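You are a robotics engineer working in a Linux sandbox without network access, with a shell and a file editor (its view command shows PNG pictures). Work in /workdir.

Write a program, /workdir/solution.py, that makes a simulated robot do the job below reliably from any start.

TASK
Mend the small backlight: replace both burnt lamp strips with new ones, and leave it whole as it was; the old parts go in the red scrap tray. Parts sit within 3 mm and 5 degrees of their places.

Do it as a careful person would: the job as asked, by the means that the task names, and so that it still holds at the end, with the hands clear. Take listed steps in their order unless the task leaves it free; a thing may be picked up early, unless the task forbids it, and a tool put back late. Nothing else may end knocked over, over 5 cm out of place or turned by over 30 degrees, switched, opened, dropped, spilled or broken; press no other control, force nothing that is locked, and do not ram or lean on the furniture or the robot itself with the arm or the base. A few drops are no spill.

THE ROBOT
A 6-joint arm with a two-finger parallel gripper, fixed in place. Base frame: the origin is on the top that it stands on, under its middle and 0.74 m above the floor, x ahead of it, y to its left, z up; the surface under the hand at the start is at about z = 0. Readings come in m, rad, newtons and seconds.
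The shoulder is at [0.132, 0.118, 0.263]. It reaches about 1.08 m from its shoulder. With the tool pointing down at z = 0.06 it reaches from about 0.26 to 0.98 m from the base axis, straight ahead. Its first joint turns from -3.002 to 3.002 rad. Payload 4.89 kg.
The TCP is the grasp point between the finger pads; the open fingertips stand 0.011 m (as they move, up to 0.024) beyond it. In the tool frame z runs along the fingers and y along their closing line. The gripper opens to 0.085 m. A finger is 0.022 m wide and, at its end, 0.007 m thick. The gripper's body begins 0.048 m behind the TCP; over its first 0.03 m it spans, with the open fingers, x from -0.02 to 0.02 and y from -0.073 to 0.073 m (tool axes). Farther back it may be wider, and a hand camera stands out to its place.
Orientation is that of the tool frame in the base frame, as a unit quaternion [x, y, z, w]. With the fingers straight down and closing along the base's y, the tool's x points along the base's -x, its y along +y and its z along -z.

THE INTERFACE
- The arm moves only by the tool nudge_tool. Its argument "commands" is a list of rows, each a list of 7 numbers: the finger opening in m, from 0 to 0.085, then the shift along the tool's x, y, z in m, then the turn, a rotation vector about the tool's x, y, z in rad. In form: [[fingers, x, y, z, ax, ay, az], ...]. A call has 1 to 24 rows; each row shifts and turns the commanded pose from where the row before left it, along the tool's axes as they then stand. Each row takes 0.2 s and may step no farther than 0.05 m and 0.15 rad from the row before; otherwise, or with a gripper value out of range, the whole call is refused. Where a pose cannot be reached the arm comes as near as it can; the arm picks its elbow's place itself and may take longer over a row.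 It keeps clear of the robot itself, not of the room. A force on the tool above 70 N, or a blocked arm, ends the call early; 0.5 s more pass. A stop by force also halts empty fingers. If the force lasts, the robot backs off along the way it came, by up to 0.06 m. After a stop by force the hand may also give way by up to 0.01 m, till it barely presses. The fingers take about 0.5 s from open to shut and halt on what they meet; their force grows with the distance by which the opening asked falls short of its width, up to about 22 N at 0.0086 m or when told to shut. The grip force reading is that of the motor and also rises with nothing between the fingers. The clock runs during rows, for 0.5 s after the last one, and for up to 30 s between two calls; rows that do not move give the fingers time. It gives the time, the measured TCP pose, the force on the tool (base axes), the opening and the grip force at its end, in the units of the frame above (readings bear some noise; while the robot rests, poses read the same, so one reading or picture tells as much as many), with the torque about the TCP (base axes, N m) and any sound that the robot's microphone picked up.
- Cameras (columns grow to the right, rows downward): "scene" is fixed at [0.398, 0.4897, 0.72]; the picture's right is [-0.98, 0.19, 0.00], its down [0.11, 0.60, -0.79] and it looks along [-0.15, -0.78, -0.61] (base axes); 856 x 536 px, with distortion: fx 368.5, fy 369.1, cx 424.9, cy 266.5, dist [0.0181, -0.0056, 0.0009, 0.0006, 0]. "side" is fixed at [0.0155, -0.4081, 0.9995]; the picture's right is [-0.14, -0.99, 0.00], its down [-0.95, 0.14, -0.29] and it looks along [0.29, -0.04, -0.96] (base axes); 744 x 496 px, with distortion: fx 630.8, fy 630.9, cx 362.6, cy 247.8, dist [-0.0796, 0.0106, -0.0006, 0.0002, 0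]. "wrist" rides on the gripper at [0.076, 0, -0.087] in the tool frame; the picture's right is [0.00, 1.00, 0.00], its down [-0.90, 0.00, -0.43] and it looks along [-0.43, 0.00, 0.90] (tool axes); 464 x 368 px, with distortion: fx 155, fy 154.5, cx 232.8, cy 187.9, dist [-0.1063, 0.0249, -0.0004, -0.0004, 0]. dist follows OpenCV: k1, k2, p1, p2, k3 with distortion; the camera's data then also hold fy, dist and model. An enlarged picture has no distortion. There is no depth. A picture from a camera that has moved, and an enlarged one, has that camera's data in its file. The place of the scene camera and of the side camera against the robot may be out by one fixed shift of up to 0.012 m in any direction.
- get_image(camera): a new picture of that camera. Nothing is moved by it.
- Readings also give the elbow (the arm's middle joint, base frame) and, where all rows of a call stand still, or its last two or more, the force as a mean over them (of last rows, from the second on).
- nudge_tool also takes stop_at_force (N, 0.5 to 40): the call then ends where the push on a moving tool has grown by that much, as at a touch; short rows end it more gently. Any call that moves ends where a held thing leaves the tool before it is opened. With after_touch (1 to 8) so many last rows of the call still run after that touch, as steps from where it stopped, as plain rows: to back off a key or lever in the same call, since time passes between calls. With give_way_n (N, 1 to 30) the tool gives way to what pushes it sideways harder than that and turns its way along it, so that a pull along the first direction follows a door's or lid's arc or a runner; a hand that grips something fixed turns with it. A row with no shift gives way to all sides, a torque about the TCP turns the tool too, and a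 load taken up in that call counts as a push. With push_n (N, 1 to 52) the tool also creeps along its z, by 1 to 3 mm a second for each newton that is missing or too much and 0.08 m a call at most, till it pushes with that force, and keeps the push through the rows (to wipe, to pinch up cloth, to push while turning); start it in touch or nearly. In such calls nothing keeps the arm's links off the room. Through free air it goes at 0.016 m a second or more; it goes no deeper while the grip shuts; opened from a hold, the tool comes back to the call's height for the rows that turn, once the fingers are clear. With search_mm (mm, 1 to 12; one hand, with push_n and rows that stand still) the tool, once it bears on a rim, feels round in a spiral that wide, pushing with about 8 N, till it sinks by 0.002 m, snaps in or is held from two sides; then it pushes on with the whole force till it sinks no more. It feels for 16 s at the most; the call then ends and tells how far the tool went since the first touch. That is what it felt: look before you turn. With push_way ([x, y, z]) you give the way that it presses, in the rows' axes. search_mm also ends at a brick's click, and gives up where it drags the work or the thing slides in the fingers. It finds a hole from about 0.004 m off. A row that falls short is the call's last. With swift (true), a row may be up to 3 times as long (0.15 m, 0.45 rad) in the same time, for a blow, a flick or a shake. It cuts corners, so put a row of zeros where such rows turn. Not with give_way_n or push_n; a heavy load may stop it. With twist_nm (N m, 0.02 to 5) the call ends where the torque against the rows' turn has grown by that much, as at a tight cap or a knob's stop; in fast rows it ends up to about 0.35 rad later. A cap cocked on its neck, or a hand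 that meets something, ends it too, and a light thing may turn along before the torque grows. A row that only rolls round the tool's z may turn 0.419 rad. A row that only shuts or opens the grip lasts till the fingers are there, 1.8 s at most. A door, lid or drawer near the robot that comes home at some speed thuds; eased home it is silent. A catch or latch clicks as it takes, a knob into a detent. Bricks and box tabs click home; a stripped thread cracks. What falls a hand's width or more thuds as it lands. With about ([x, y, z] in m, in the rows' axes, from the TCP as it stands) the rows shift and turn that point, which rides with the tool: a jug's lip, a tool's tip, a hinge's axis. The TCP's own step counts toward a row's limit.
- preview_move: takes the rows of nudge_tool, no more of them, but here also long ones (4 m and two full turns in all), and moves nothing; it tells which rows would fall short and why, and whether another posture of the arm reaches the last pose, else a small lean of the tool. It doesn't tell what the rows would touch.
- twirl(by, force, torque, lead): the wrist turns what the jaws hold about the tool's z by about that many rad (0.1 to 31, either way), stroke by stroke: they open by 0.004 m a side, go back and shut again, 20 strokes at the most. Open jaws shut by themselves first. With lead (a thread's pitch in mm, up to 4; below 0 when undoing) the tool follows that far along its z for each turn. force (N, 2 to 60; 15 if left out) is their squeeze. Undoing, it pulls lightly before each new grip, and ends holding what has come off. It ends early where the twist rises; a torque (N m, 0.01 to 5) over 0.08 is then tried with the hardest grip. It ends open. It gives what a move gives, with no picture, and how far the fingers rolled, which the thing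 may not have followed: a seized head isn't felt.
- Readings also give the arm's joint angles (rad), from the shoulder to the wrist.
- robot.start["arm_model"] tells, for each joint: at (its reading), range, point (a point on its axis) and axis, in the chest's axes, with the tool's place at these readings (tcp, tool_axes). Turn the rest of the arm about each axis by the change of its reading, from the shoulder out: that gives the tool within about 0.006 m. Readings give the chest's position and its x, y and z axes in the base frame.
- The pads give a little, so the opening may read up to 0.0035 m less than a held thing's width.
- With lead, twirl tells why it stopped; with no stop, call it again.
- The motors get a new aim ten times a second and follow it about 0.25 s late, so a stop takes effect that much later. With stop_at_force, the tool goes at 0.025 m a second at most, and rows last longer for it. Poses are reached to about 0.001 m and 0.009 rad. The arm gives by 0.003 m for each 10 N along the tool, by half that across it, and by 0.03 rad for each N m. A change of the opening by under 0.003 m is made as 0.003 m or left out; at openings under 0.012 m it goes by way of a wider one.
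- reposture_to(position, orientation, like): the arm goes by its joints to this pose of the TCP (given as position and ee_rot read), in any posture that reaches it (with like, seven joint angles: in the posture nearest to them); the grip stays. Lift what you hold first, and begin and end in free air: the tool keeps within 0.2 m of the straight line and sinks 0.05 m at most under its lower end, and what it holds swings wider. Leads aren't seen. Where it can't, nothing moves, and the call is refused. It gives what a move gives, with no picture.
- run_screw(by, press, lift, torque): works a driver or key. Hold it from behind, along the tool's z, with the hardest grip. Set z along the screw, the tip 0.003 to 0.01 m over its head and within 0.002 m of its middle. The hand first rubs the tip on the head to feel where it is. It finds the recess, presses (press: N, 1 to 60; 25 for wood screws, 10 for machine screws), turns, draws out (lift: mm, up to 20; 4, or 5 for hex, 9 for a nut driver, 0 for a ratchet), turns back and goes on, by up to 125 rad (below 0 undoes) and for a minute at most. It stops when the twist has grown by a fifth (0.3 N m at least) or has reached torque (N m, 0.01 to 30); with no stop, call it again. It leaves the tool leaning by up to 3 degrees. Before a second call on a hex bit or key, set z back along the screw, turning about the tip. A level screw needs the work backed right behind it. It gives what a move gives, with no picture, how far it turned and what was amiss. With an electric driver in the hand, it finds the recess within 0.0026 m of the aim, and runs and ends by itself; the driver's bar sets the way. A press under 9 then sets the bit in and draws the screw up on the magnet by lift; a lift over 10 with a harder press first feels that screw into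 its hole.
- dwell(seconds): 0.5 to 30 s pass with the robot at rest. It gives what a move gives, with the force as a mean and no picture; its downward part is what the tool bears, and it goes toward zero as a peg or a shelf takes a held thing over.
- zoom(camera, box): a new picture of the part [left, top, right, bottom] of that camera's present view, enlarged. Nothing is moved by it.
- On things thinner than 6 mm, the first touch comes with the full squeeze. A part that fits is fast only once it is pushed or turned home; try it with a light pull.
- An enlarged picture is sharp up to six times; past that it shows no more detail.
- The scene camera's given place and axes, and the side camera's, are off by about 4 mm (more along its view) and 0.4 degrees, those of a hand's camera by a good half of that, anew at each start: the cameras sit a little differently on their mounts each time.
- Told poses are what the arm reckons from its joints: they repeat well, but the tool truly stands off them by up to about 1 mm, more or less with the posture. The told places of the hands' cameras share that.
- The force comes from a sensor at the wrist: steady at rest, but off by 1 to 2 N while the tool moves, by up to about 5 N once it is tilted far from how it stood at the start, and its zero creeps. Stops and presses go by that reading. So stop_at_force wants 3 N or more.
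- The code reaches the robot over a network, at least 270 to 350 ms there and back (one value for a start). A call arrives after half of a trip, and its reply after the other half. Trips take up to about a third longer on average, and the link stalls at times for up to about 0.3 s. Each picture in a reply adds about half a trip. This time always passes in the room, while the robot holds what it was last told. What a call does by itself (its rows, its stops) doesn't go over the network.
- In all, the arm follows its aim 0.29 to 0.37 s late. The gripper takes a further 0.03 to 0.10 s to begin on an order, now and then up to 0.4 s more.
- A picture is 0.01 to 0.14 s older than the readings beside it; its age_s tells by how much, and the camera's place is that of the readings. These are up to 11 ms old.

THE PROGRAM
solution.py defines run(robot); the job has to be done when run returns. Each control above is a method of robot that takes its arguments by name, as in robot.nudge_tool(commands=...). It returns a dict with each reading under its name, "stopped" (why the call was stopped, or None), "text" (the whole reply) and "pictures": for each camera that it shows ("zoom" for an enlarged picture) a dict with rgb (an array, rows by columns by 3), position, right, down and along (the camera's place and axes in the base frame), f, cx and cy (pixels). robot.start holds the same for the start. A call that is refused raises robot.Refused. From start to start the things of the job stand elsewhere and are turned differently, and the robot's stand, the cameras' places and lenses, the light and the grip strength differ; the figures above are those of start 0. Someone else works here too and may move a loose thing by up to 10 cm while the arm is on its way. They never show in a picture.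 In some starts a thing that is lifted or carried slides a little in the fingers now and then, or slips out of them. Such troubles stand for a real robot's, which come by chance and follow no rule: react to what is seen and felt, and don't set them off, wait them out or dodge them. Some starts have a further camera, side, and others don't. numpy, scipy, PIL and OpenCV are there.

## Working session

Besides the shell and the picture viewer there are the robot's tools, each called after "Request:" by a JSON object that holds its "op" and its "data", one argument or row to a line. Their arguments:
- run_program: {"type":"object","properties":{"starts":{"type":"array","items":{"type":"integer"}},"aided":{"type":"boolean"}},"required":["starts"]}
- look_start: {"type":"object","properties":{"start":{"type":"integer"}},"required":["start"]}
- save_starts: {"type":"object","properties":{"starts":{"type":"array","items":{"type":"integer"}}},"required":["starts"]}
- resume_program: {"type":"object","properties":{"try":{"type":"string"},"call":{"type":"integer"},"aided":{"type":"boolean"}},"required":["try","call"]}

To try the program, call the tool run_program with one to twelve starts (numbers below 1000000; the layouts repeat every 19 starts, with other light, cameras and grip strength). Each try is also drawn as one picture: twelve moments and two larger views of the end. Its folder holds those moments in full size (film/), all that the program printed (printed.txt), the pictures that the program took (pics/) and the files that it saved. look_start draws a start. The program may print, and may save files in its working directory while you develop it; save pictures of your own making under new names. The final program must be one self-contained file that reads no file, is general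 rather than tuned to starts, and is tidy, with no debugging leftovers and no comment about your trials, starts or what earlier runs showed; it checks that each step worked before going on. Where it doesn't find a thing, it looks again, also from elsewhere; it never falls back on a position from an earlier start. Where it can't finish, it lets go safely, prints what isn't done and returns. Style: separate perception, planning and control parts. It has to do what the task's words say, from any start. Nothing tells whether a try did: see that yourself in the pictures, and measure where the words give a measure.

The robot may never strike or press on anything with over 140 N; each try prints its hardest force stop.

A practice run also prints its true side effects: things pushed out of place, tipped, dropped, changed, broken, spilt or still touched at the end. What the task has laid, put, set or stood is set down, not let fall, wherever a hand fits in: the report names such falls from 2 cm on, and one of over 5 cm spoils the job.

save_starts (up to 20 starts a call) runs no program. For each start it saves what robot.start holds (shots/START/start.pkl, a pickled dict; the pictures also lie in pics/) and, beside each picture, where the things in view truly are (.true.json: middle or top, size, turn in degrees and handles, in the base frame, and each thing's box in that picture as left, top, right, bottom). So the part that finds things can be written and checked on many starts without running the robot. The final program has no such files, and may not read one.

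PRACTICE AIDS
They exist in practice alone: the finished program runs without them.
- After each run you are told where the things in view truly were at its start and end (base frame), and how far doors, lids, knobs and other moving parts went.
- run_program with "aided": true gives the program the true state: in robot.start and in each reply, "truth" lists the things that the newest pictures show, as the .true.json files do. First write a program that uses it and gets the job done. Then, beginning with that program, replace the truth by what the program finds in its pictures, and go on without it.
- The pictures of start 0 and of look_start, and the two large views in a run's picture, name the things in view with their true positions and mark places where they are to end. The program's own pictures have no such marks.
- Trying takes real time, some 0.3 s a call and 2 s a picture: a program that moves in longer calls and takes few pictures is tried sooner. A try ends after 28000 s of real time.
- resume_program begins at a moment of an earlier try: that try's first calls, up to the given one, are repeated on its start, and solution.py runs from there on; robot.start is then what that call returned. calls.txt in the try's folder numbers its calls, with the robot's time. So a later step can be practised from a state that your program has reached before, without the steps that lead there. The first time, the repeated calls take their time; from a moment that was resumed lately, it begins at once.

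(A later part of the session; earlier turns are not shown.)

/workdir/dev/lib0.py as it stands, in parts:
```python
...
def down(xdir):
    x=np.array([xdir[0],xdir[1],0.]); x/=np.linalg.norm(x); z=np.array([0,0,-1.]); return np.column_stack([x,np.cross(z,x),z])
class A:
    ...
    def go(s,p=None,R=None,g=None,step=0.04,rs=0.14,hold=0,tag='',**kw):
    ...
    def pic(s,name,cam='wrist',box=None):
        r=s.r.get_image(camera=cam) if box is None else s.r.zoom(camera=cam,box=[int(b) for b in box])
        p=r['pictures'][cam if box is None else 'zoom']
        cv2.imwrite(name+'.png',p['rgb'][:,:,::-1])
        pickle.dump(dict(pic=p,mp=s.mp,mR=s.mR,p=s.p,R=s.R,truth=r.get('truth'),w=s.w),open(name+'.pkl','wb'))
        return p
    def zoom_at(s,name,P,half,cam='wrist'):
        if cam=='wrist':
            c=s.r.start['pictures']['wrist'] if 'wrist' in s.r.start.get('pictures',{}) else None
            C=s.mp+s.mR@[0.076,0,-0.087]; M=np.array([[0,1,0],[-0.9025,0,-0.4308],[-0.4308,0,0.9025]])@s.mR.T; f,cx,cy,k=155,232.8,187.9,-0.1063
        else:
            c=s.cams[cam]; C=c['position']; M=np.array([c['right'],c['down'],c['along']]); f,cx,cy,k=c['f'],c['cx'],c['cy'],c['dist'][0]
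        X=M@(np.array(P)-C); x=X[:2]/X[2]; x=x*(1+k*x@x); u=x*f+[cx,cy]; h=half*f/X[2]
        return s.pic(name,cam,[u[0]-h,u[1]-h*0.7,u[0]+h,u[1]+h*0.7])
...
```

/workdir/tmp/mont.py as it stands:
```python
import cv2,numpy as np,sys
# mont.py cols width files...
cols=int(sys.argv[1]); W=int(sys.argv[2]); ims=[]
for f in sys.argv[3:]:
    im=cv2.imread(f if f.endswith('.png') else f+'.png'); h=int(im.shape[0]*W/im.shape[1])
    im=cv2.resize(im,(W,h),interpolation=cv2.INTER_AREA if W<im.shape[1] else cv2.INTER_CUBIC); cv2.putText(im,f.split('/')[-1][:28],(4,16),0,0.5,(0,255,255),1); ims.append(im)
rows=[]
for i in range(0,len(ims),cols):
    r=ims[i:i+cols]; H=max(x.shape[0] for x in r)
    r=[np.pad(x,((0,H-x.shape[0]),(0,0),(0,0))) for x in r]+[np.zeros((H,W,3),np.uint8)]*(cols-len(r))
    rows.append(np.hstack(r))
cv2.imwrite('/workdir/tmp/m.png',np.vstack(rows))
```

```bash
cd /workdir; grep -E "^\(0.292, -0.125|^\(0.183, -0.19|^\(0.0, " runs/006_start1/log.txt | grep " 180 " | cut -c1-330; grep " 270 " runs/006_start1/log.txt | sed -n 5p | cut -c1-600; grep " 180 " runs/006_start1/log.txt | sed -n 3p
cat > dev/e4.py <<'EOF'
def run(robot):
    import sys; sys.stdout=open('log.txt','w')
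    a=A(robot); a.cams=robot.start['pictures']
    R=down([-1,0]); n=[0]
    def shots(tag,targets):
        for k,(P,h) in enumerate(targets):
            a.zoom_at(f'{tag}_{k}',P,h)
    a.go([0.3,-0.40,0.25],R,g=0.085)
    a.pic('full',box=[0,0,464,368]); a.pic('raw')
    S=[0.292,-0.47,0.025]
    for tag,p,d in [('A',[0.31,-0.47,0.10],(-1,0)),('B',[0.292,-0.44,0.10],(0,-1)),('C',[0.292,-0.50,0.10],(0.2,1)),('D',[0.27,-0.47,0.10],(1,0.01))]:
        if tag=='C': a.go(R=R); 
        if tag=='D': a.go(R=R); a.go(R=down((0,-1)))
        a.go(p,down(d),hold=2)
        shots(tag,[(S,0.12),([0.232,-0.47,0.025],0.05),([0.292,-0.47,0.025],0.05),([0.352,-0.47,0.025],0.05)])
    a.go(R=down((0,-1))); a.go(R=R)
    for tag,p,d in [('E',[0.28,-0.25,0.10],(-1,0)),('F',[0.22,-0.27,0.12],(0,-1)),('G',[0.36,-0.22,0.10],(-1,0))]:
        a.go(p,down(d),hold=2)
        shots(tag,[([0.183,-0.22,0.02],0.07),([0.26,-0.22,0.02],0.07),([0.14,-0.17,0.08],0.12)])
    a.go([0.3,-0.6,0.15],R); a.go([0.30,-0.80,0.15],hold=2); shots('H',[([0.292,-0.825,0.02],0.17)])
    a.go([0.30,-0.76,0.15],down((0,-1)),hold=2); shots('I',[([0.292,-0.825,0.02],0.17)])
    a.go([0.236,-0.37,0.10],R,g=0.03)
    a.go([0.236,-0.37,0.0485],hold=2,step=0.02); a.go(g=0,hold=2); a.go([0.236,-0.37,0.06],step=0.004); a.go([0.236,-0.37,0.08])
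    a.go([0.27,-0.27,0.08],hold=2); a.zoom_at('peg',a.p-[0,0,0.02],0.03)
    a.go([0.33,-0.42,0.08],hold=2)
    a.go([0.33,-0.42,0.2],down((0,-1)))
    a.go(R=Rot.from_rotvec([0,0.9,0]).as_matrix()@a.R,hold=2); a.zoom_at('pegs',a.p+a.R[:,2]*0.02,0.03,'scene')
    a.go(R=down((0,-1)));a.go(R=R)
    a.go([0.33,-0.42,0.08]); a.go([0.33,-0.42,0.045],stop_at_force=3); a.go(g=0.03,hold=2); a.go(a.p+[0,0,0.04])
    a.go([0.292,-0.37,0.08],g=0.035); a.go([0.292,-0.37,0.0485],hold=2,step=0.02); a.go(g=0,hold=2)
    shots('held',[([0.236,-0.37,0.023],0.05),([0.292,-0.37,0.03],0.05)])
    for i in range(6): a.go(a.p+[0,0,0.002],tag='pull',hold=2)
    a.go([0.292,-0.37,0.09]); a.go([0.292,-0.825,0.09]); a.go([0.292,-0.825,0.035],stop_at_force=3,tag='tray'); a.go(g=0.035,hold=2); a.go([0.292,-0.825,0.1])
    for tag,p,d in [('J',[0.33,-0.37,0.08],(-1,0)),('K',[0.292,-0.35,0.08],(0,-1))]:
        a.go(p,down(d),g=0.085,hold=2)
        shots(tag,[([0.292,-0.37,0.02],0.12),([0.292,-0.37,0.02],0.03),([0.236,-0.37,0.02],0.03),([0.372,-0.37,0.02],0.03),([0.33,-0.42,0.02],0.04)])
    sys.stdout.close(); sys.stdout=sys.__stdout__
EOF
cat dev/lib0.py dev/e4.py > solution.py
```

```text
(0.183, -0.19, 0.05) 180 would fall short: row 4 (row 4: the arm would meet the robot's body; short by 0.103 m and 0.0 rad; another posture of the arm reaches the last pose)
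(0.292, -0.125, 0.03) 180 would fall short: row 4 (row 4: the arm would meet the robot's body; short by 0.074 m and 0.0 rad; no clear posture reaches the last pose from here; it does with the tool turned by [-0.262, 0.0, 0.0] rad about the base axes)
(0.0, -0.5, 0.1) 180 would fall short: row 4 (row 4: the arm would meet the robot's body; short by 0.044 m and 0.0 rad; no clear posture reaches the last pose from here; it does with the tool turned by [-0.192, 0.192, 0.0] rad about the base axes)
(0.183, -0.2, 0.05) 270 would fall short: row 3, 4 (row 3: joint 6 at its end (1 is at the shoulder); short by 0.057 m and 0.0 rad; no clear posture reaches the last pose from here)
(0.183, -0.25, 0.05) 180 every row is in reach
```

Request:
{"op": "run_program", "data": {
  "starts": [18],
  "aided": true
}}

```text
start 18: the program crashed; ended at 43 s after 30 calls; force stops 0; side effects: backlight leaflet is still touched; picture: runs/007_start18/film.png
truly, at the start (base frame, m): white lamp strip middle [0.317, -0.19, 0.022], turned -90.0 degrees; spacer peg middle [0.236, -0.37, 0.03], turned -90.0 degrees; white lamp strip middle [0.292, -0.47, 0.025], turned -90.0 degrees; spacer peg middle [0.236, -0.47, 0.03], turned -90.0 degrees; white lamp strip middle [0.317, -0.25, 0.022], turned -90.0 degrees; spacer peg middle [0.236, -0.57, 0.03], turned -90.0 degrees; white lamp strip middle [0.292, -0.67, 0.025], turned -90.0 degrees; spacer peg middle [0.236, -0.67, 0.03], turned -90.0 degrees; burnt lamp strip middle [0.292, -0.37, 0.025], turned -90.0 degrees; burnt lamp strip middle [0.292, -0.57, 0.025], turned -90.0 degrees; scrap tray top [0.292, -0.825, 0.012], turned -90.0 degrees; backlight pan middle [0.292, -0.52, 0.017], turned -90.0 degrees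; grey job board middle [0.292, -0.525, 0.01], turned -90.0 degrees; leaflet middle [0.554, -0.612, 0.133], turned -93.0 degrees
truly, at the end (base frame, m): white lamp strip middle [0.317, -0.19, 0.022], turned -90.0 degrees; spacer peg middle [0.236, -0.37, 0.03], turned -90.0 degrees; white lamp strip middle [0.292, -0.47, 0.025], turned -90.0 degrees; spacer peg middle [0.236, -0.47, 0.03], turned -90.0 degrees; white lamp strip middle [0.317, -0.25, 0.022], turned -90.0 degrees; spacer peg middle [0.236, -0.57, 0.03], turned -90.0 degrees; white lamp strip middle [0.292, -0.67, 0.025], turned -90.0 degrees; spacer peg middle [0.236, -0.67, 0.03], turned -90.0 degrees; burnt lamp strip middle [0.292, -0.37, 0.025], turned -90.0 degrees; burnt lamp strip middle [0.292, -0.57, 0.025], turned -90.0 degrees; scrap tray top [0.292, -0.825, 0.012], turned -90.0 degrees; leaflet middle [0.608, -0.612, 0.135], turned -90.0 degrees; backlight pan middle [0.292, -0.52, 0.017], turned -90.0 degrees; grey job board middle [0.292, -0.525, 0.01], turned -90.0 degrees; red scrap tray middle [0.292, -0.825, 0.021], turned -90.0 degrees
Traceback (most recent call last):
  File "solution.py", line 63, in run
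    shots(tag,[([0.183,-0.22,0.02],0.07),([0.26,-0.22,0.02],0.07),([0.14,-0.17,0.08],0.12)])
    ~~~~~^^^^^^^^^^^^^^^^^^^^^^^^^^^^^^^^^^^^^^^^^^^^^^^^^^^^^^^^^^^^^^^^^^^^^^^^^^^^^^^^^^^
  File "solution.py", line 51, in shots
    a.zoom_at(f'{tag}_{k}',P,h)
    ~~~~~~~~~^^^^^^^^^^^^^^^^^^
  File "solution.py", line 43, in zoom_at
    return s.pic(name,cam,[u[0]-h,u[1]-h*0.7,u[0]+h,u[1]+h*0.7])
           ~~~~~^^^^^^^^^^^^^^^^^^^^^^^^^^^^^^^^^^^^^^^^^^^^^^^^
  File "solution.py", line 31, in pic
    r=s.r.get_image(camera=cam) if box is None else s.r.zoom(camera=cam,box=[int(b) for b in box])
                                                    ~~~~~~~~^^^^^^^^^^^^^^^^^^^^^^^^^^^^^^^^^^^^^^
Refused: 4495 is not a number from 0 to 464
```

```bash
cd /workdir/runs/007_start18; grep -v "^$" log.txt | cut -c1-330 | tail -12; cat printed.txt | tail -3
```

```text
           t=1.8 cmd=[ 0.3  -0.4   0.25] err=[0.  0.1 0.4] rot=[ 0.004 -0.004 -0.002] F=[ 0.5 -0.1  0. ] T=[0.03, 0.08, 0.0] w=0.0853 gf=0.0 stop=None {}
           t=5.2 cmd=[ 0.31 -0.47  0.1 ] err=[-0.6  0.2 -0.3] rot=[ 0.002 -0.002 -0.002] F=[0.  0.  0.2] T=[0.0, -0.01, 0.02] w=0.0853 gf=0.1 stop=None {'mean force': [0.23, -0.48, -0.02]}
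           t=11.0 cmd=[ 0.292 -0.44   0.1  ] err=[ 0.  -0.2  0.1] rot=[-0.0028  0.     -0.0028] F=[ 0.4 -0.4  0.1] T=[0.06, 0.05, 0.0] w=0.0853 gf=0.0 stop=None {'mean force': [0.32, -0.23, -0.02]}
           t=16.4 cmd=[ 0.292 -0.44   0.1  ] err=[-0.1 -0.1 -0.1] rot=[0.002 0.002 0.002] F=[ 0.3 -0.4  0. ] T=[0.08, 0.04, 0.02] w=0.0853 gf=0.1 stop=None {}
           t=20.4 cmd=[ 0.292 -0.5    0.1  ] err=[0.1 0.1 0.4] rot=[0.0031 0.0025 0.0005] F=[0.1 0.3 0.3] T=[-0.02, 0.02, 0.0] w=0.0853 gf=0.1 stop=None {'mean force': [0.11, 0.16, 0.1]}
           t=26.0 cmd=[ 0.292 -0.5    0.1  ] err=[0.3 0.1 0.1] rot=[-0.002 -0.002  0.   ] F=[ 0.3  0.4 -0.1] T=[-0.04, 0.04, 0.0] w=0.0853 gf=0.1 stop=None {}
           t=29.4 cmd=[ 0.292 -0.5    0.1  ] err=[ 0.1  0.2 -0.1] rot=[-0.0014 -0.0014  0.0028] F=[0.2 0.  0.5] T=[0.01, 0.02, 0.01] w=0.0853 gf=0.0 stop=None {}
           t=30.7 cmd=[ 0.27 -0.47  0.1 ] err=[ 22.5 -27.3  -0.2] rot=[-0.011   0.0043 -1.4704] F=[-0.1 -0.4 -0.4] T=[0.06, 0.0, 0.01] w=0.0853 gf=0.0 stop=None {'out of reach, approached as far as the arm can': 'row 2 (row 2: joint 6 at its end (1 is at the shoulder); short by 0.003 m and 0.122 rad)'}
           t=36.2 cmd=[ 0.27 -0.47  0.1 ] err=[ 22.4 -27.1  -0.2] rot=[-0.0093  0.0062 -1.4688] F=[0.4 0.2 0.3] T=[-0.03, 0.05, 0.01] w=0.0853 gf=0.1 stop=None {}
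           t=39.5 cmd=[ 0.27 -0.47  0.1 ] err=[ 22.3 -26.9  -0.2] rot=[-0.0022  0.0044 -1.4704] F=[ 0.3 -0.1 -0.4] T=[0.02, 0.03, 0.01] w=0.0853 gf=0.1 stop=None {}
           t=42.1 cmd=[ 0.28 -0.25  0.1 ] err=[ 231.3 -236.5    2.2] rot=[ 0.0088 -0.011  -1.4745] F=[-9.9 -2.9  7.1] T=[0.09, -0.6, -0.16] w=0.0853 gf=0.1 stop=None {'mean force': [-10.03, -3.13, 7.55]}
Refused: 4495 is not a number from 0 to 464
```

View /workdir/runs/007_start18/film.png

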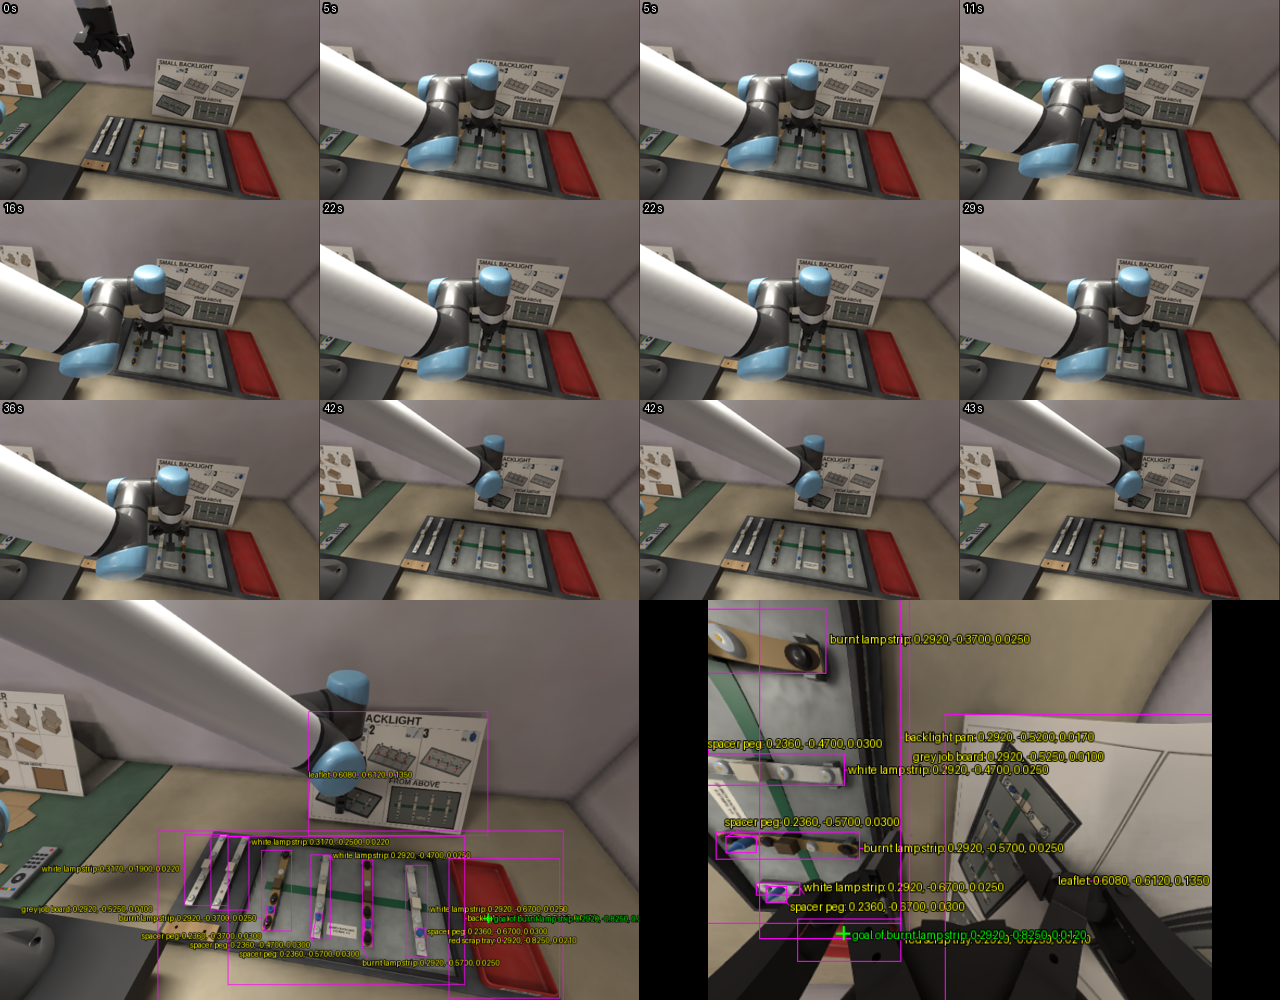

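```bash
cd /workdir; python3 - <<'EOF'
import pickle,glob,numpy as np
from scipy.spatial.transform import Rotation as Rot
np.set_printoptions(precision=4,suppress=True,linewidth=200)
for run in ['007_start18','005_start6','005_start1']:
    for f in sorted(glob.glob(f'runs/{run}/*0.pkl')+glob.glob(f'runs/{run}/o*.pkl')+glob.glob(f'runs/{run}/full.pkl')):
        d=pickle.load(open(f,'rb')); p=d['pic']
        print(f[5:], d['mR'].T@(p['position']-d['mp']), d['mR'].T@p['along'], d['mR'].T@p['right'],p['f'],p['cx'],p['cy'],p['rgb'].shape)
for i in [0,1,2,12,19,20,21]:
    s=pickle.load(open(f'shots/{i}/start.pkl','rb')); p=s['pictures']['wrist']; R=Rot.from_quat(s['ee_rot']).as_matrix()
    print(i,R.T@(p['position']-s['position']),R.T@p['along'],p['f'],p['fy'],p['cx'],p['cy'],p['dist'], np.array(s['arm_model']['tcp'])+s['chest position']-s['position'])
EOF
cd runs/007_start18; python3 ../../tmp/mont.py 2 928 full A_1
```

```text
007_start18/A_0.pkl [ 0.075  -0.0007 -0.0873] [-0.4297 -0.0001  0.903 ] [0.0018 1.     0.001 ] 303.1 233.4 221.8 (374, 464, 3)
007_start18/B_0.pkl [ 0.0766 -0.0006 -0.0872] [-0.4309  0.0011  0.9025] [ 0.0015  1.     -0.0005] 292.0 233.3 243.1 (374, 464, 3)
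007_start18/C_0.pkl [ 0.0752  0.0009 -0.0869] [-0.4315 -0.001   0.9021] [0.0009 1.0001 0.0016] 294.9 244.6 242.5 (374, 464, 3)
007_start18/D_0.pkl [ 0.0769 -0.0003 -0.0869] [-0.4304 -0.0015  0.9026] [0.0003 0.9999 0.0018] 342.4 240.1 141.0 (374, 464, 3)
007_start18/full.pkl [ 0.0751 -0.0007 -0.0873] [-0.4279 -0.0019  0.9038] [0.002 1.    0.003] 139.0 232.1 190.7 (374, 464, 3)
005_start6/o0.pkl [ 0.0763 -0.0006 -0.0871] [-0.4292  0.0015  0.9032] [-0.0004  1.     -0.0019] 404.1 235.5 214.7 (374, 464, 3)
005_start6/o0.pkl [ 0.0763 -0.0006 -0.0871] [-0.4292  0.0015  0.9032] [-0.0004  1.     -0.0019] 404.1 235.5 214.7 (374, 464, 3)
005_start6/o1.pkl [ 0.0764  0.0003 -0.0873] [-0.431   0.002   0.9023] [ 0.0009  1.     -0.0017] 401.4 233.9 214.5 (374, 464, 3)
005_start6/o2.pkl [ 0.0768  0.0001 -0.0875] [-0.4284  0.0018  0.9035] [ 0.0005  1.     -0.0018] 344.7 233.8 187.6 (374, 464, 3)
005_start6/o3.pkl [ 0.0766  0.0004 -0.0873] [-0.4313  0.0012  0.9022] [-0.0009  1.     -0.0018] 292.5 233.4 236.7 (374, 464, 3)
005_start6/p0.pkl [ 0.0763 -0.0006 -0.0871] [-0.4291  0.0016  0.9032] [-0.0004  1.     -0.002 ] 1520.6 245.0 284.6 (374, 464, 3)
005_start1/o0.pkl [ 0.0755 -0.001  -0.0874] [-0.4304  0.0025  0.9027] [ 0.0029  1.     -0.0013] 507.2 234.6 262.5 (374, 464, 3)
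005_start1/o0.pkl [ 0.0755 -0.001  -0.0874] [-0.4304  0.0025  0.9027] [ 0.0029  1.     -0.0013] 507.2 234.6 262.5 (374, 464, 3)
005_start1/o1.pkl [ 0.0767 -0.0001 -0.0871] [-0.4313 -0.0014  0.9022] [0.0027 1.     0.0027] 503.2 236.4 262.0 (374, 464, 3)
005_start1/o2.pkl [ 0.076  -0.0012 -0.087 ] [-0.4312  0.0025  0.9022] [ 0.0027  1.     -0.0016] 445.7 234.2 234.1 (374, 464, 3)
005_start1/o3.pkl [ 0.0766  0.0004 -0.0872] [-0.4317 -0.0013  0.902 ] [0.0022 1.     0.0026] 402.4 235.4 286.6 (374, 464, 3)
005_start1/p0.pkl [ 0.0755 -0.001  -0.0874] [-0.4304  0.0026  0.9027] [ 0.0029  1.     -0.0014] 1877.9 241.3 454.4 (374, 464, 3)
0 [ 0.0761 -0.0002 -0.0872] [-0.4308 -0.0007  0.9025] 155.0 154.5 232.8 187.9 [-0.1063  0.0249 -0.0004 -0.0004  0.    ] [0.0002 0.0002 0.0003]
1 [ 0.0756 -0.0009 -0.087 ] [-0.4318  0.0015  0.902 ] 155.0 154.5 232.8 187.9 [-0.1063  0.0249 -0.0004 -0.0004  0.    ] [-0.0005 -0.0001  0.0002]
2 [ 0.0764 -0.0005 -0.0873] [-0.4299  0.001   0.9028] 155.0 154.5 232.8 187.9 [-0.1063  0.0249 -0.0004 -0.0004  0.    ] [-0.0004  0.0001  0.0002]
12 [ 0.0745 -0.0002 -0.0869] [-0.43    0.0014  0.9028] 155.0 154.5 232.8 187.9 [-0.1063  0.0249 -0.0004 -0.0004  0.    ] [-0.0004 -0.0002 -0.0002]
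19 [ 0.075   0.0005 -0.0871] [-0.4293 -0.0014  0.9031] 155.0 154.5 232.8 187.9 [-0.1063  0.0249 -0.0004 -0.0004  0.    ] [-0.0002  0.0001 -0.0001]
20 [ 0.076   0.0008 -0.0872] [-0.4296  0.0012  0.903 ] 155.0 154.5 232.8 187.9 [-0.1063  0.0249 -0.0004 -0.0004  0.    ] [-0.0001 -0.      0.0002]
21 [ 0.0754  0.0009 -0.0873] [-0.4307 -0.0026  0.9025] 155.0 154.5 232.8 187.9 [-0.1063  0.0249 -0.0004 -0.0004  0.    ] [ 0.     -0.0003  0.    ]
```

View /workdir/tmp/m.png

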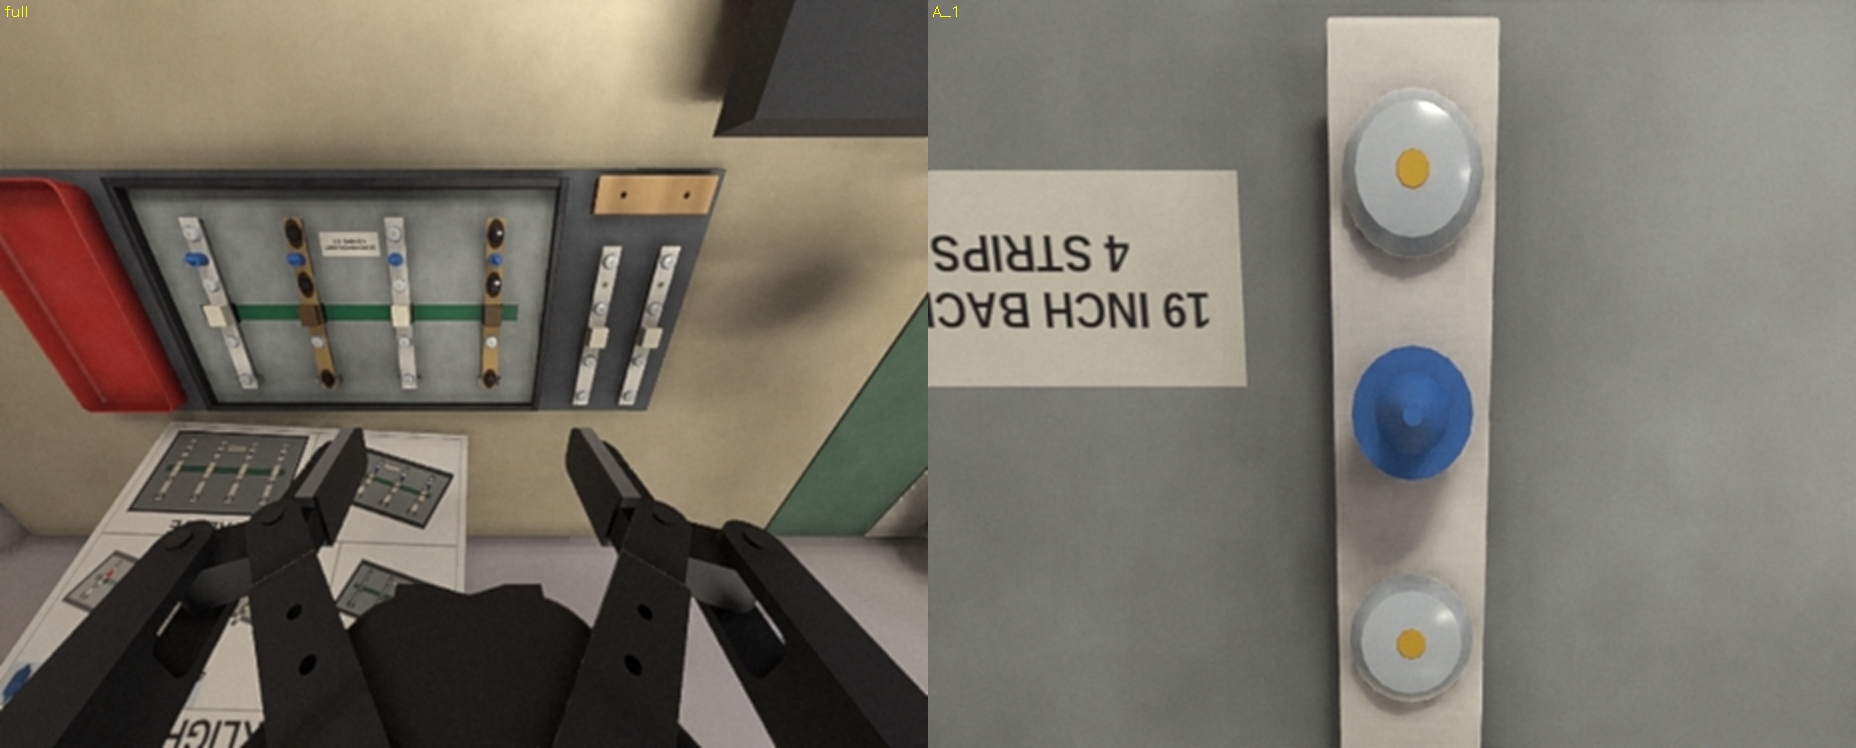

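```bash
cd /workdir; cat > tmp/ba.py <<'EOF'
import pickle,glob,numpy as np,cv2,sys
from scipy.spatial.transform import Rotation as Rot
from scipy.optimize import least_squares
np.set_printoptions(precision=4,suppress=True,linewidth=200)
def dots(rgb):
    f=rgb.astype(np.float32); s=f.sum(2)+1
    y=(np.minimum(f[...,0],f[...,1]*1.3)-f[...,2])/s*3
    m=(y>0.45).astype(np.uint8); n,l,st,c=cv2.connectedComponentsWithStats(m); out=[]
    for i in range(1,n):
        x0,y0,w,h,a=st[i]
        if a<8 or a>1500 or a<0.55*w*h or max(w,h)>2*min(w,h): continue
        if x0<4 or y0<4 or x0+w>rgb.shape[1]-4 or y0+h>rgb.shape[0]-4: continue
        sl=np.s_[y0-3:y0+h+3,x0-3:x0+w+3]; d=(f[...,0]-f[...,2])[sl]; bg=np.median(np.r_[d[0],d[-1],d[:,0],d[:,-1]]); pk=np.percentile(d,92)
        wgt=np.clip((d-bg)/(pk-bg),0.15,0.85)-0.15; Y,X=np.mgrid[sl]
        out.append(((wgt*X).sum()/wgt.sum(),(wgt*Y).sum()/wgt.sum()))
    return np.array(out).reshape(-1,2)
if __name__=='__main__':
    obs=[]
    V=[-0.08,-0.032,0.032,0.08]
    for f in sorted(glob.glob('runs/007_start18/[A-D]_[1-3].pkl')):
        d=pickle.load(open(f,'rb')); p=d['pic']; M=np.array([p['right'],p['down'],p['along']])
        for uv in dots(p['rgb']):
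            r=M.T@np.r_[(uv-[p['cx'],p['cy']])/p['f'],1]; P=p['position']+r*(0.028-p['position'][2])/r[2]
            k=np.argmin(abs(P[0]-0.292-np.array(V)))
            if abs(P[1]+0.47)<0.01 and abs(P[0]-0.292-V[k])<0.01: obs.append((d,uv,k,f[-7:-4])); print(f[-7:-4],k,P)
    M0=np.array([[0,1,0],[-0.9027,0,-0.4303],[-0.4303,0,0.9027]])
    for mode in ['told','tcp','twice']:
        def res(x,show=False):
            P=x[6:18].reshape(4,3); out=[]
            for d,uv,k,n in obs:
                p=d['pic']; M=np.array([p['right'],p['down'],p['along']]); R=M.T@M0
                C=p['position'] if mode=='told' else d['mp']+R@[0.076,0,-0.0872]
                if mode=='twice': C=2*C-p['position']
                C=C+R@x[:3]; M=Rot.from_rotvec(x[3:6]).as_matrix()@M
                X=M@(P[k]-C); e=(X[:2]/X[2]*p['f']+[p['cx']+x[18],p['cy']+x[18]]-uv)*X[2]/p['f']; out+=list(e*1e3)
            out+=list(x[:3]/0.002*0.1)+list(x[3:6]/0.004*0.1)+[x[18]*.2]
            return np.array(out)
        x0=np.r_[np.zeros(6),np.array([[0.292+v,-0.47,0.028] for v in V]).ravel(),0]
        s=least_squares(res,x0,x_scale=0.001); print(mode,'rms mm',np.sqrt(np.mean(s.fun[:-7]**2)),s.x[:6],s.x[18]); print(s.x[6:18].reshape(4,3)-[0.292,-0.47,0])
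EOF
python3 tmp/ba.py
```

```text
A_1 0 [ 0.2111 -0.4693  0.028 ]
A_1 1 [ 0.2601 -0.4694  0.028 ]
A_2 1 [ 0.26   -0.4694  0.028 ]
A_2 2 [ 0.3233 -0.4694  0.028 ]
A_3 2 [ 0.3233 -0.4694  0.028 ]
A_3 3 [ 0.3722 -0.4695  0.028 ]
B_1 1 [ 0.259 -0.471  0.028]
B_1 0 [ 0.21   -0.4709  0.028 ]
B_2 2 [ 0.3224 -0.471   0.028 ]
B_2 1 [ 0.2591 -0.4709  0.028 ]
B_3 3 [ 0.3714 -0.471   0.028 ]
B_3 2 [ 0.3223 -0.471   0.028 ]
C_1 1 [ 0.2613 -0.4701  0.028 ]
C_1 0 [ 0.2124 -0.4701  0.028 ]
C_2 2 [ 0.3246 -0.4702  0.028 ]
C_2 1 [ 0.2613 -0.4701  0.028 ]
C_3 3 [ 0.3736 -0.4702  0.028 ]
C_3 2 [ 0.3246 -0.4702  0.028 ]
D_1 1 [ 0.2594 -0.4702  0.028 ]
D_2 2 [ 0.3226 -0.4702  0.028 ]
D_2 1 [ 0.2594 -0.4702  0.028 ]
D_3 3 [ 0.3716 -0.4702  0.028 ]
D_3 2 [ 0.3225 -0.4702  0.028 ]
told rms mm 0.041431283254152455 [-0.0009 -0.0012 -0.001   0.0017 -0.0009  0.0035] 0.010444431311601497
[[-0.0794 -0.0007  0.0317]
 [-0.0312 -0.0006  0.0316]
 [ 0.031  -0.0004  0.0316]
 [ 0.0792 -0.0002  0.0317]]
tcp rms mm 0.041872045472858804 [-0.0013 -0.001   0.0012  0.0038 -0.0004  0.0014] 0.06468558761885446
[[-0.0794  0.0002  0.0308]
 [-0.0316  0.0003  0.0308]
 [ 0.0302  0.0004  0.0308]
 [ 0.0781  0.0004  0.0309]]
twice rms mm 0.11459010146693756 [-0.0016 -0.0008  0.0034  0.0058  0.0001 -0.0007] 0.12854545096979386
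[[-0.0794  0.0012  0.0298]
 [-0.032   0.0012  0.03  ]
 [ 0.0294  0.0011  0.03  ]
 [ 0.0769  0.001   0.0301]]
```

```bash
cd /workdir; cat > dev/p0_base.py <<'EOF'
"""Mend the small backlight: swap both burnt lamp strips for new ones.

For each burnt strip the robot parks its spacer peg in the wooden block, lays
the strip in the scrap tray, plugs a new strip in and pushes the peg home again.

The file has five parts: geometry, perception, planning, control and the job.
Lengths are in metres, angles in radians and poses are 4 x 4 matrices.
"""
import itertools
from dataclasses import dataclass, field

import cv2
import numpy as np
from scipy import ndimage
from scipy.optimize import least_squares
from scipy.spatial.transform import Rotation

# ======================================================================
# Geometry
# ======================================================================

MM = 0.001
DEG = np.pi / 180
X, Y, Z = np.eye(3)


class Trouble(Exception):
    """A step did not work out as it should."""


def unit(v):
    v = np.asarray(v, float)
    return v / np.maximum(np.linalg.norm(v, axis=-1, keepdims=True), 1e-12)


def turn(rotvec):
    return cv2.Rodrigues(np.asarray(rotvec, float))[0]


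def rotvec(matrix):
    return Rotation.from_matrix(matrix[:3, :3]).as_rotvec()


def pose(position=(0, 0, 0), rotation=None):
    out = np.eye(4)
    out[:3, 3] = position
    if rotation is not None:
        out[:3, :3] = rotation
    return out


def spin(axis, angle):
    return pose(rotation=turn(np.asarray(axis, float) * angle))


def inverse(frame):
    return pose(-frame[:3, :3].T @ frame[:3, 3], frame[:3, :3].T)


def carry(frame, points):
    """Points given in a frame, as seen from outside that frame."""
    return np.asarray(points, float) @ frame[:3, :3].T + frame[:3, 3]


def shifted(frame, step):
    return pose(frame[:3, 3] + step, frame[:3, :3])


def nudged(frame, change):
    """The frame moved by three shifts and three turns along its own axes."""
    return frame @ pose(change[:3], turn(change[3:6]))


def gap(first, second):
    """Distance and angle between two poses."""
    return (np.linalg.norm(first[:3, 3] - second[:3, 3]),
            np.linalg.norm(rotvec(first[:3, :3].T @ second[:3, :3])))


def angle_between(a, b):
    return np.arccos(np.clip(unit(a) @ unit(b), -1, 1))


def swing(a, b):
    """Rotation vector of the shortest turn that takes direction a to b."""
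    return unit(np.cross(a, b)) * angle_between(a, b)


def wrapped(angle):
    return (angle + np.pi) % (2 * np.pi) - np.pi


def heading(angle):
    return np.array([np.cos(angle), np.sin(angle), 0.0])


def frame_from(position, x_axis, z_axis):
    z = unit(z_axis)
    x = unit(np.asarray(x_axis, float) - (np.asarray(x_axis, float) @ z) * z)
    return pose(position, np.column_stack([x, np.cross(z, x), z]))

EOF
cat > dev/kin.py <<'EOF'

class Kinematics:
    """The arm's joints, for foreseeing its posture along a way."""

    def __init__(self, start):
        model = start["arm_model"]
        chest = pose(start["chest position"], np.array(start["chest axes"]).T)
        self.used = [i for i, axis in enumerate(model["axis"]) if any(axis)]
        self.rest = np.array(model["at"])[self.used]
        self.limits = np.array(model["range"])[self.used]
        self.points = carry(chest, np.array(model["point"])[self.used])
        self.axes = unit(np.array(model["axis"])[self.used] @ chest[:3, :3].T)
        tool = Rotation.from_matrix(np.array(model["tool_axes"]).T).as_matrix()
        self.tool = chest @ pose(model["tcp"], tool)
        self.pivot = self.points[0] * [1, 1, 0]

    def forward(self, joints):
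        """Tool pose, and a point and the direction of each joint's axis."""
        frame, points, axes = np.eye(4), [], []
        for point, axis, angle in zip(self.points, self.axes, joints - self.rest):
            points.append(carry(frame, point))
            axes.append(frame[:3, :3] @ axis)
            rotation = turn(axis * angle)
            frame = frame @ pose(point - rotation @ point, rotation)
        return frame @ self.tool, np.array(points), np.array(axes)

    def solve(self, goal, joints):
        """Joints near the given ones that put the tool at the goal, or None."""
        for _ in range(30):
            tool, points, axes = self.forward(joints)
            error = np.r_[goal[:3, 3] - tool[:3, 3], cv2.Rodrigues(goal[:3, :3] @ tool[:3, :3].T)[0].ravel()]
            if np.abs(error).max() < 3e-4:
                return joints
            jacobian = np.vstack([np.cross(axes, tool[:3, 3] - points).T, axes.T])
            step = np.linalg.solve(jacobian.T @ jacobian + 1e-5 * np.eye(len(joints)), jacobian.T @ error)
            joints = joints + step * min(1.0, 0.4 / np.abs(step).max())
        return None

    def trace(self, way, joints):
        """The joints at each pose of a way, or None if one of them runs out."""
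        out = []
        for goal in way:
            joints = self.solve(goal, joints)
            if joints is None or np.any(joints < self.limits[:, 0] + 0.04) or np.any(joints > self.limits[:, 1] - 0.04):
                return None
            out.append(joints)
        return out


def straight(start, goal, step=0.03, turn_step=0.12):
    """Poses along a straight line, the start left out."""
    distance, angle = gap(start, goal)
    count = max(1, int(np.ceil(distance / step)), int(np.ceil(angle / turn_step)))
    change = rotvec(start[:3, :3].T @ goal[:3, :3])
    return [pose(start[:3, 3] + t * (goal[:3, 3] - start[:3, 3]), start[:3, :3] @ turn(t * change))
            for t in np.arange(1, count + 1) / count]


def sweep(start, goal, pivot, extra_turn=0.0, step=0.035, turn_step=0.13):
    """Poses on an arc round the arm's base; the hand may roll the long way round."""
    lean = swing(start[:3, 2], goal[:3, 2])
    rest = (turn(lean) @ start[:3, :3]).T @ goal[:3, :3]
    roll = np.arctan2(rest[1, 0], rest[0, 0]) + extra_turn
    ends = np.array([start[:3, 3], goal[:3, 3]]) - pivot
    radius, bearing = np.hypot(ends[:, 0], ends[:, 1]), np.arctan2(ends[:, 1], ends[:, 0])
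    round_by = wrapped(bearing[1] - bearing[0])
    length = np.linalg.norm([radius.max() * round_by, radius[1] - radius[0], ends[1, 2] - ends[0, 2]])
    count = max(1, int(np.ceil(length / step)), int(np.ceil(np.hypot(roll, np.linalg.norm(lean)) / turn_step)))
    return [pose(pivot + heading(bearing[0] + t * round_by) * np.interp(t, [0, 1], radius)
                 + Z * np.interp(t, [0, 1], ends[:, 2]),
                 turn(t * lean) @ start[:3, :3] @ turn(t * roll * Z))
            for t in np.arange(1, count + 1) / count]

EOF
cat > dev/e4.py <<'EOF'
import pickle
np.set_printoptions(precision=4,suppress=True,linewidth=200)
KNOWN={'stopped','text','clock','position','ee_rot','contact_force','ft_torque','width','gripper_force','joint angles','elbow','chest position','chest axes','truth','pictures',"joints allow a turn about the tool's z of"}
def down(p,d): return frame_from(p,[d[0],d[1],0],-Z)
class A:
    def __init__(s,robot):
        s.r=robot; s.k=Kinematics(robot.start); s.take(robot.start); s.aim=s.T; s.g=0.085; s.out=open('log.txt','w',buffering=1); s.cams=robot.start['pictures']
    def take(s,r):
        s.T=pose(r['position'],Rotation.from_quat(r['ee_rot']).as_matrix()); s.q=np.array(r['joint angles'])[s.k.used]; s.w=r['width']; s.last=r
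    def rows(s,way):
        out=[];c=s.aim
        for T in way:
            d=inverse(c)@T; out.append([s.g,*map(float,d[:3,3]),*map(float,rotvec(d))]); c=T
        return out
    def follow(s,way,tag='',**kw):
        for i in range(0,len(way),24):
            r=s.r.nudge_tool(commands=s.rows(way[i:i+24]),**kw); s.take(r); s.aim=way[i:i+24][-1]
            ex={k:v for k,v in r.items() if k not in KNOWN}
            if r['stopped'] or any('reach' in k for k in ex): break
        print(f"{tag:8s} t={r['clock']} p={s.T[:3,3]} err={(s.T-s.aim)[:3,3]*1e3} F={r['contact_force']} w={s.w} gf={r['gripper_force']} stop={r['stopped']}",ex,file=s.out)
        if r['stopped']: s.aim=s.T
        if any('reach' in k for k in ex): raise Trouble('short')
        return r
    def go(s,T,g=None,tag=''):
        if g is not None: s.g=g
        for e in (0,2*np.pi,-2*np.pi):
            way=sweep(s.aim,T,s.k.pivot,e)
            if s.k.trace(way,s.q) is not None: return s.follow(way+[T],tag)
        raise Trouble('no way')
    def line(s,d,g=None,step=0.02,hold=2,tag='',**kw):
        if g is not None: s.g=g
        T=shifted(s.aim,d); return s.follow(straight(s.aim,T,step)+[T]*hold,tag,**kw)
    def pic(s,name,cam='wrist',box=None):
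        r=s.r.get_image(camera=cam) if box is None else s.r.zoom(camera=cam,box=[int(b) for b in box])
        p=r['pictures'][cam if box is None else 'zoom']
        cv2.imwrite(name+'.png',p['rgb'][:,:,::-1])
        pickle.dump(dict(pic=p,mp=s.T[:3,3],mR=s.T[:3,:3],truth=r.get('truth'),w=s.w,q=s.q),open(name+'.pkl','wb'))
    def zoom_at(s,name,P,half,cam='wrist'):
        if cam=='wrist':
            C=carry(s.T,[0.076,0,-0.087]); M=np.array([[0,1,0],[-0.9025,0,-0.4308],[-0.4308,0,0.9025]])@s.T[:3,:3].T; c=s.cams['wrist']
        else:
            c=s.cams[cam]; C=c['position']; M=np.array([c['right'],c['down'],c['along']])
        f,cx,cy,k=c['f'],c['cx'],c['cy'],c['dist']; H,W=c['rgb'].shape[:2]
        Xc=M@(np.array(P)-C); x=Xc[:2]/Xc[2]; r2=x@x; x=x*(1+k[0]*r2+k[1]*r2*r2); u=x*f+[cx,cy]; h=half*f/Xc[2]
        b=np.clip([u[0]-h,u[1]-h*0.7,u[0]+h,u[1]+h*0.7],0,[W,H,W,H])
        if b[2]-b[0]>10 and b[3]-b[1]>10: s.pic(name,cam,b)
#RUN
def run(robot):
    a=A(robot)
    def shots(tag,targets):
        for k,(P,h) in enumerate(targets): a.zoom_at(f'{tag}_{k}',P,h)
    a.go(down([0.3,-0.40,0.25],(-1,0)))
    S=[0.292,-0.47,0.025]
    for tag,p,d in [('A',[0.31,-0.47,0.08],(-1,0)),('B',[0.23,-0.47,0.12],(-1,0)),('C',[0.292,-0.41,0.08],(0.2,1)),('D',[0.27,-0.47,0.10],(1,0.01)),('E',[0.33,-0.53,0.08],(-0.5,-1)),('F',[0.38,-0.40,0.18],(-1,0))]:
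        a.go(down(p,d))
        shots(tag,[([0.232,-0.47,0.025],0.05),([0.292,-0.47,0.025],0.05),([0.352,-0.47,0.025],0.05)])
    for tag,p,d in [('G',[0.28,-0.25,0.10],(-1,0)),('H',[0.22,-0.27,0.12],(-0.5,-1)),('I',[0.36,-0.22,0.10],(-1,0))]:
        a.go(down(p,d))
        shots(tag,[([0.183,-0.22,0.02],0.07),([0.26,-0.22,0.02],0.07),([0.14,-0.17,0.08],0.12)])
    a.go(down([0.30,-0.80,0.15],(-1,0))); shots('J',[([0.292,-0.825,0.02],0.17)])
    a.go(down([0.30,-0.76,0.15],(0,1))); shots('K',[([0.292,-0.825,0.02],0.17)])
    a.go(down([0.236,-0.37,0.10],(-1,0)),g=0.03)
    a.line([0,0,0.0485-0.1]); a.line([0,0,0],g=0); a.zoom_at('peg0',a.T[:3,3]-[0,0,0.02],0.025); a.line([0,0,0.012],step=0.004,tag='pull'); a.line([0,0,0.03])
    a.go(down([0.292,-0.42,0.2],(0,-1)))
    a.go(pose(a.aim[:3,3],turn([0,0.9,0])@a.aim[:3,:3])); a.zoom_at('pegs',carry(a.T,[0,0,0.02]),0.03,'scene')
    a.go(down([0.33,-0.42,0.2],(-1,0))); a.line([0,0,-0.13]); a.line([0,0,-0.04],stop_at_force=3,tag='stand'); a.line([0,0,0],g=0.03); a.line([0,0,0.04])
    a.zoom_at('stand',[0.33,-0.42,0.03],0.03,'scene')
    a.go(down([0.292,-0.37,0.08],(-1,0)),g=0.035); a.line([0,0,0.0485-0.08]); a.line([0,0,0],g=0)
    shots('held',[([0.236,-0.37,0.023],0.05),([0.292,-0.37,0.03],0.05)])
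    for i in range(6): a.line([0,0,0.002],tag='pull')
    a.line([0,0,0.03]); a.go(down([0.292,-0.825,0.09],(-1,0))); a.line([0,0,-0.055],stop_at_force=3,tag='tray'); a.line([0,0,0],g=0.035); a.line([0,0,0.05])
    for tag,p,d in [('L',[0.33,-0.37,0.08],(-1,0)),('M',[0.292,-0.34,0.08],(0,1))]:
        a.go(down(p,d),g=0.085)
        shots(tag,[([0.292,-0.37,0.02],0.12),([0.292,-0.37,0.02],0.03),([0.236,-0.37,0.02],0.03),([0.372,-0.37,0.02],0.03),([0.33,-0.42,0.02],0.04)])
    a.go(down([0.40,-0.05,0.08],(-1,0)),g=0.0); a.line([0,0,-0.07],stop_at_force=3,tag='table'); a.line([0,0,0.05]); a.zoom_at('f0',carry(a.T,[0,0,0.01]),0.04)
    for g in (0.02,0.03,0.05,0.085):
        a.line([0,0,0],g=g); a.zoom_at(f'f{g}',carry(a.T,[0,0,0.01]),0.06);  a.line([0,0,-0.07],stop_at_force=3,tag='table'); a.line([0,0,0.05])
EOF
cat dev/p0_base.py dev/kin.py dev/e4.py > solution.py; sed -n '1,/#RUN/p' dev/e4.py > dev/lib1.py
```

```text
(no output)
```

Request:
{"op": "run_program", "data": {
  "starts": [18],
  "aided": true
}}

```text
start 18: the program ran to its end; ended at 170 s after 104 calls; force stops 0; side effects: none; picture: runs/008_start18/film.png
truly, at the start (base frame, m): white lamp strip middle [0.317, -0.19, 0.022], turned -90.0 degrees; spacer peg middle [0.236, -0.37, 0.03], turned -90.0 degrees; white lamp strip middle [0.292, -0.47, 0.025], turned -90.0 degrees; spacer peg middle [0.236, -0.47, 0.03], turned -90.0 degrees; white lamp strip middle [0.317, -0.25, 0.022], turned -90.0 degrees; spacer peg middle [0.236, -0.57, 0.03], turned -90.0 degrees; white lamp strip middle [0.292, -0.67, 0.025], turned -90.0 degrees; spacer peg middle [0.236, -0.67, 0.03], turned -90.0 degrees; burnt lamp strip middle [0.292, -0.37, 0.025], turned -90.0 degrees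; burnt lamp strip middle [0.292, -0.57, 0.025], turned -90.0 degrees; scrap tray top [0.292, -0.825, 0.012], turned -90.0 degrees; backlight pan middle [0.292, -0.52, 0.017], turned -90.0 degrees; grey job board middle [0.292, -0.525, 0.01], turned -90.0 degrees; leaflet middle [0.554, -0.612, 0.133], turned -93.0 degrees
truly, at the end (base frame, m): white lamp strip middle [0.317, -0.19, 0.022], turned -90.0 degrees; spacer peg middle [0.33, -0.421, 0.028], turned -90.0 degrees; white lamp strip middle [0.292, -0.47, 0.025], turned -90.0 degrees; spacer peg middle [0.236, -0.47, 0.03], turned -90.0 degrees; white lamp strip middle [0.317, -0.25, 0.022], turned -90.0 degrees; spacer peg middle [0.236, -0.57, 0.03], turned -90.0 degrees; white lamp strip middle [0.292, -0.67, 0.025], turned -90.0 degrees; spacer peg middle [0.236, -0.67, 0.03], turned -90.0 degrees; burnt lamp strip middle [0.293, -0.824, 0.022], turned -90.0 degrees; burnt lamp strip middle [0.292, -0.57, 0.025], turned -90.0 degrees; scrap tray top [0.292, -0.825, 0.012], turned -90.0 degrees; grey remote control middle [0.25, 0.234, 0.009], turned -86.0 degrees; brown mailer right inner wall middle [0.208, 0.338, 0.002], turned to 0.0 degrees (shut 90.0, open 0.0)
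truly, parts that move: brown mailer right inner wall turns from 90 (shut) to 0 (open) degrees: 0 at the start, 0 to 0 on the way, 0 at the end
```

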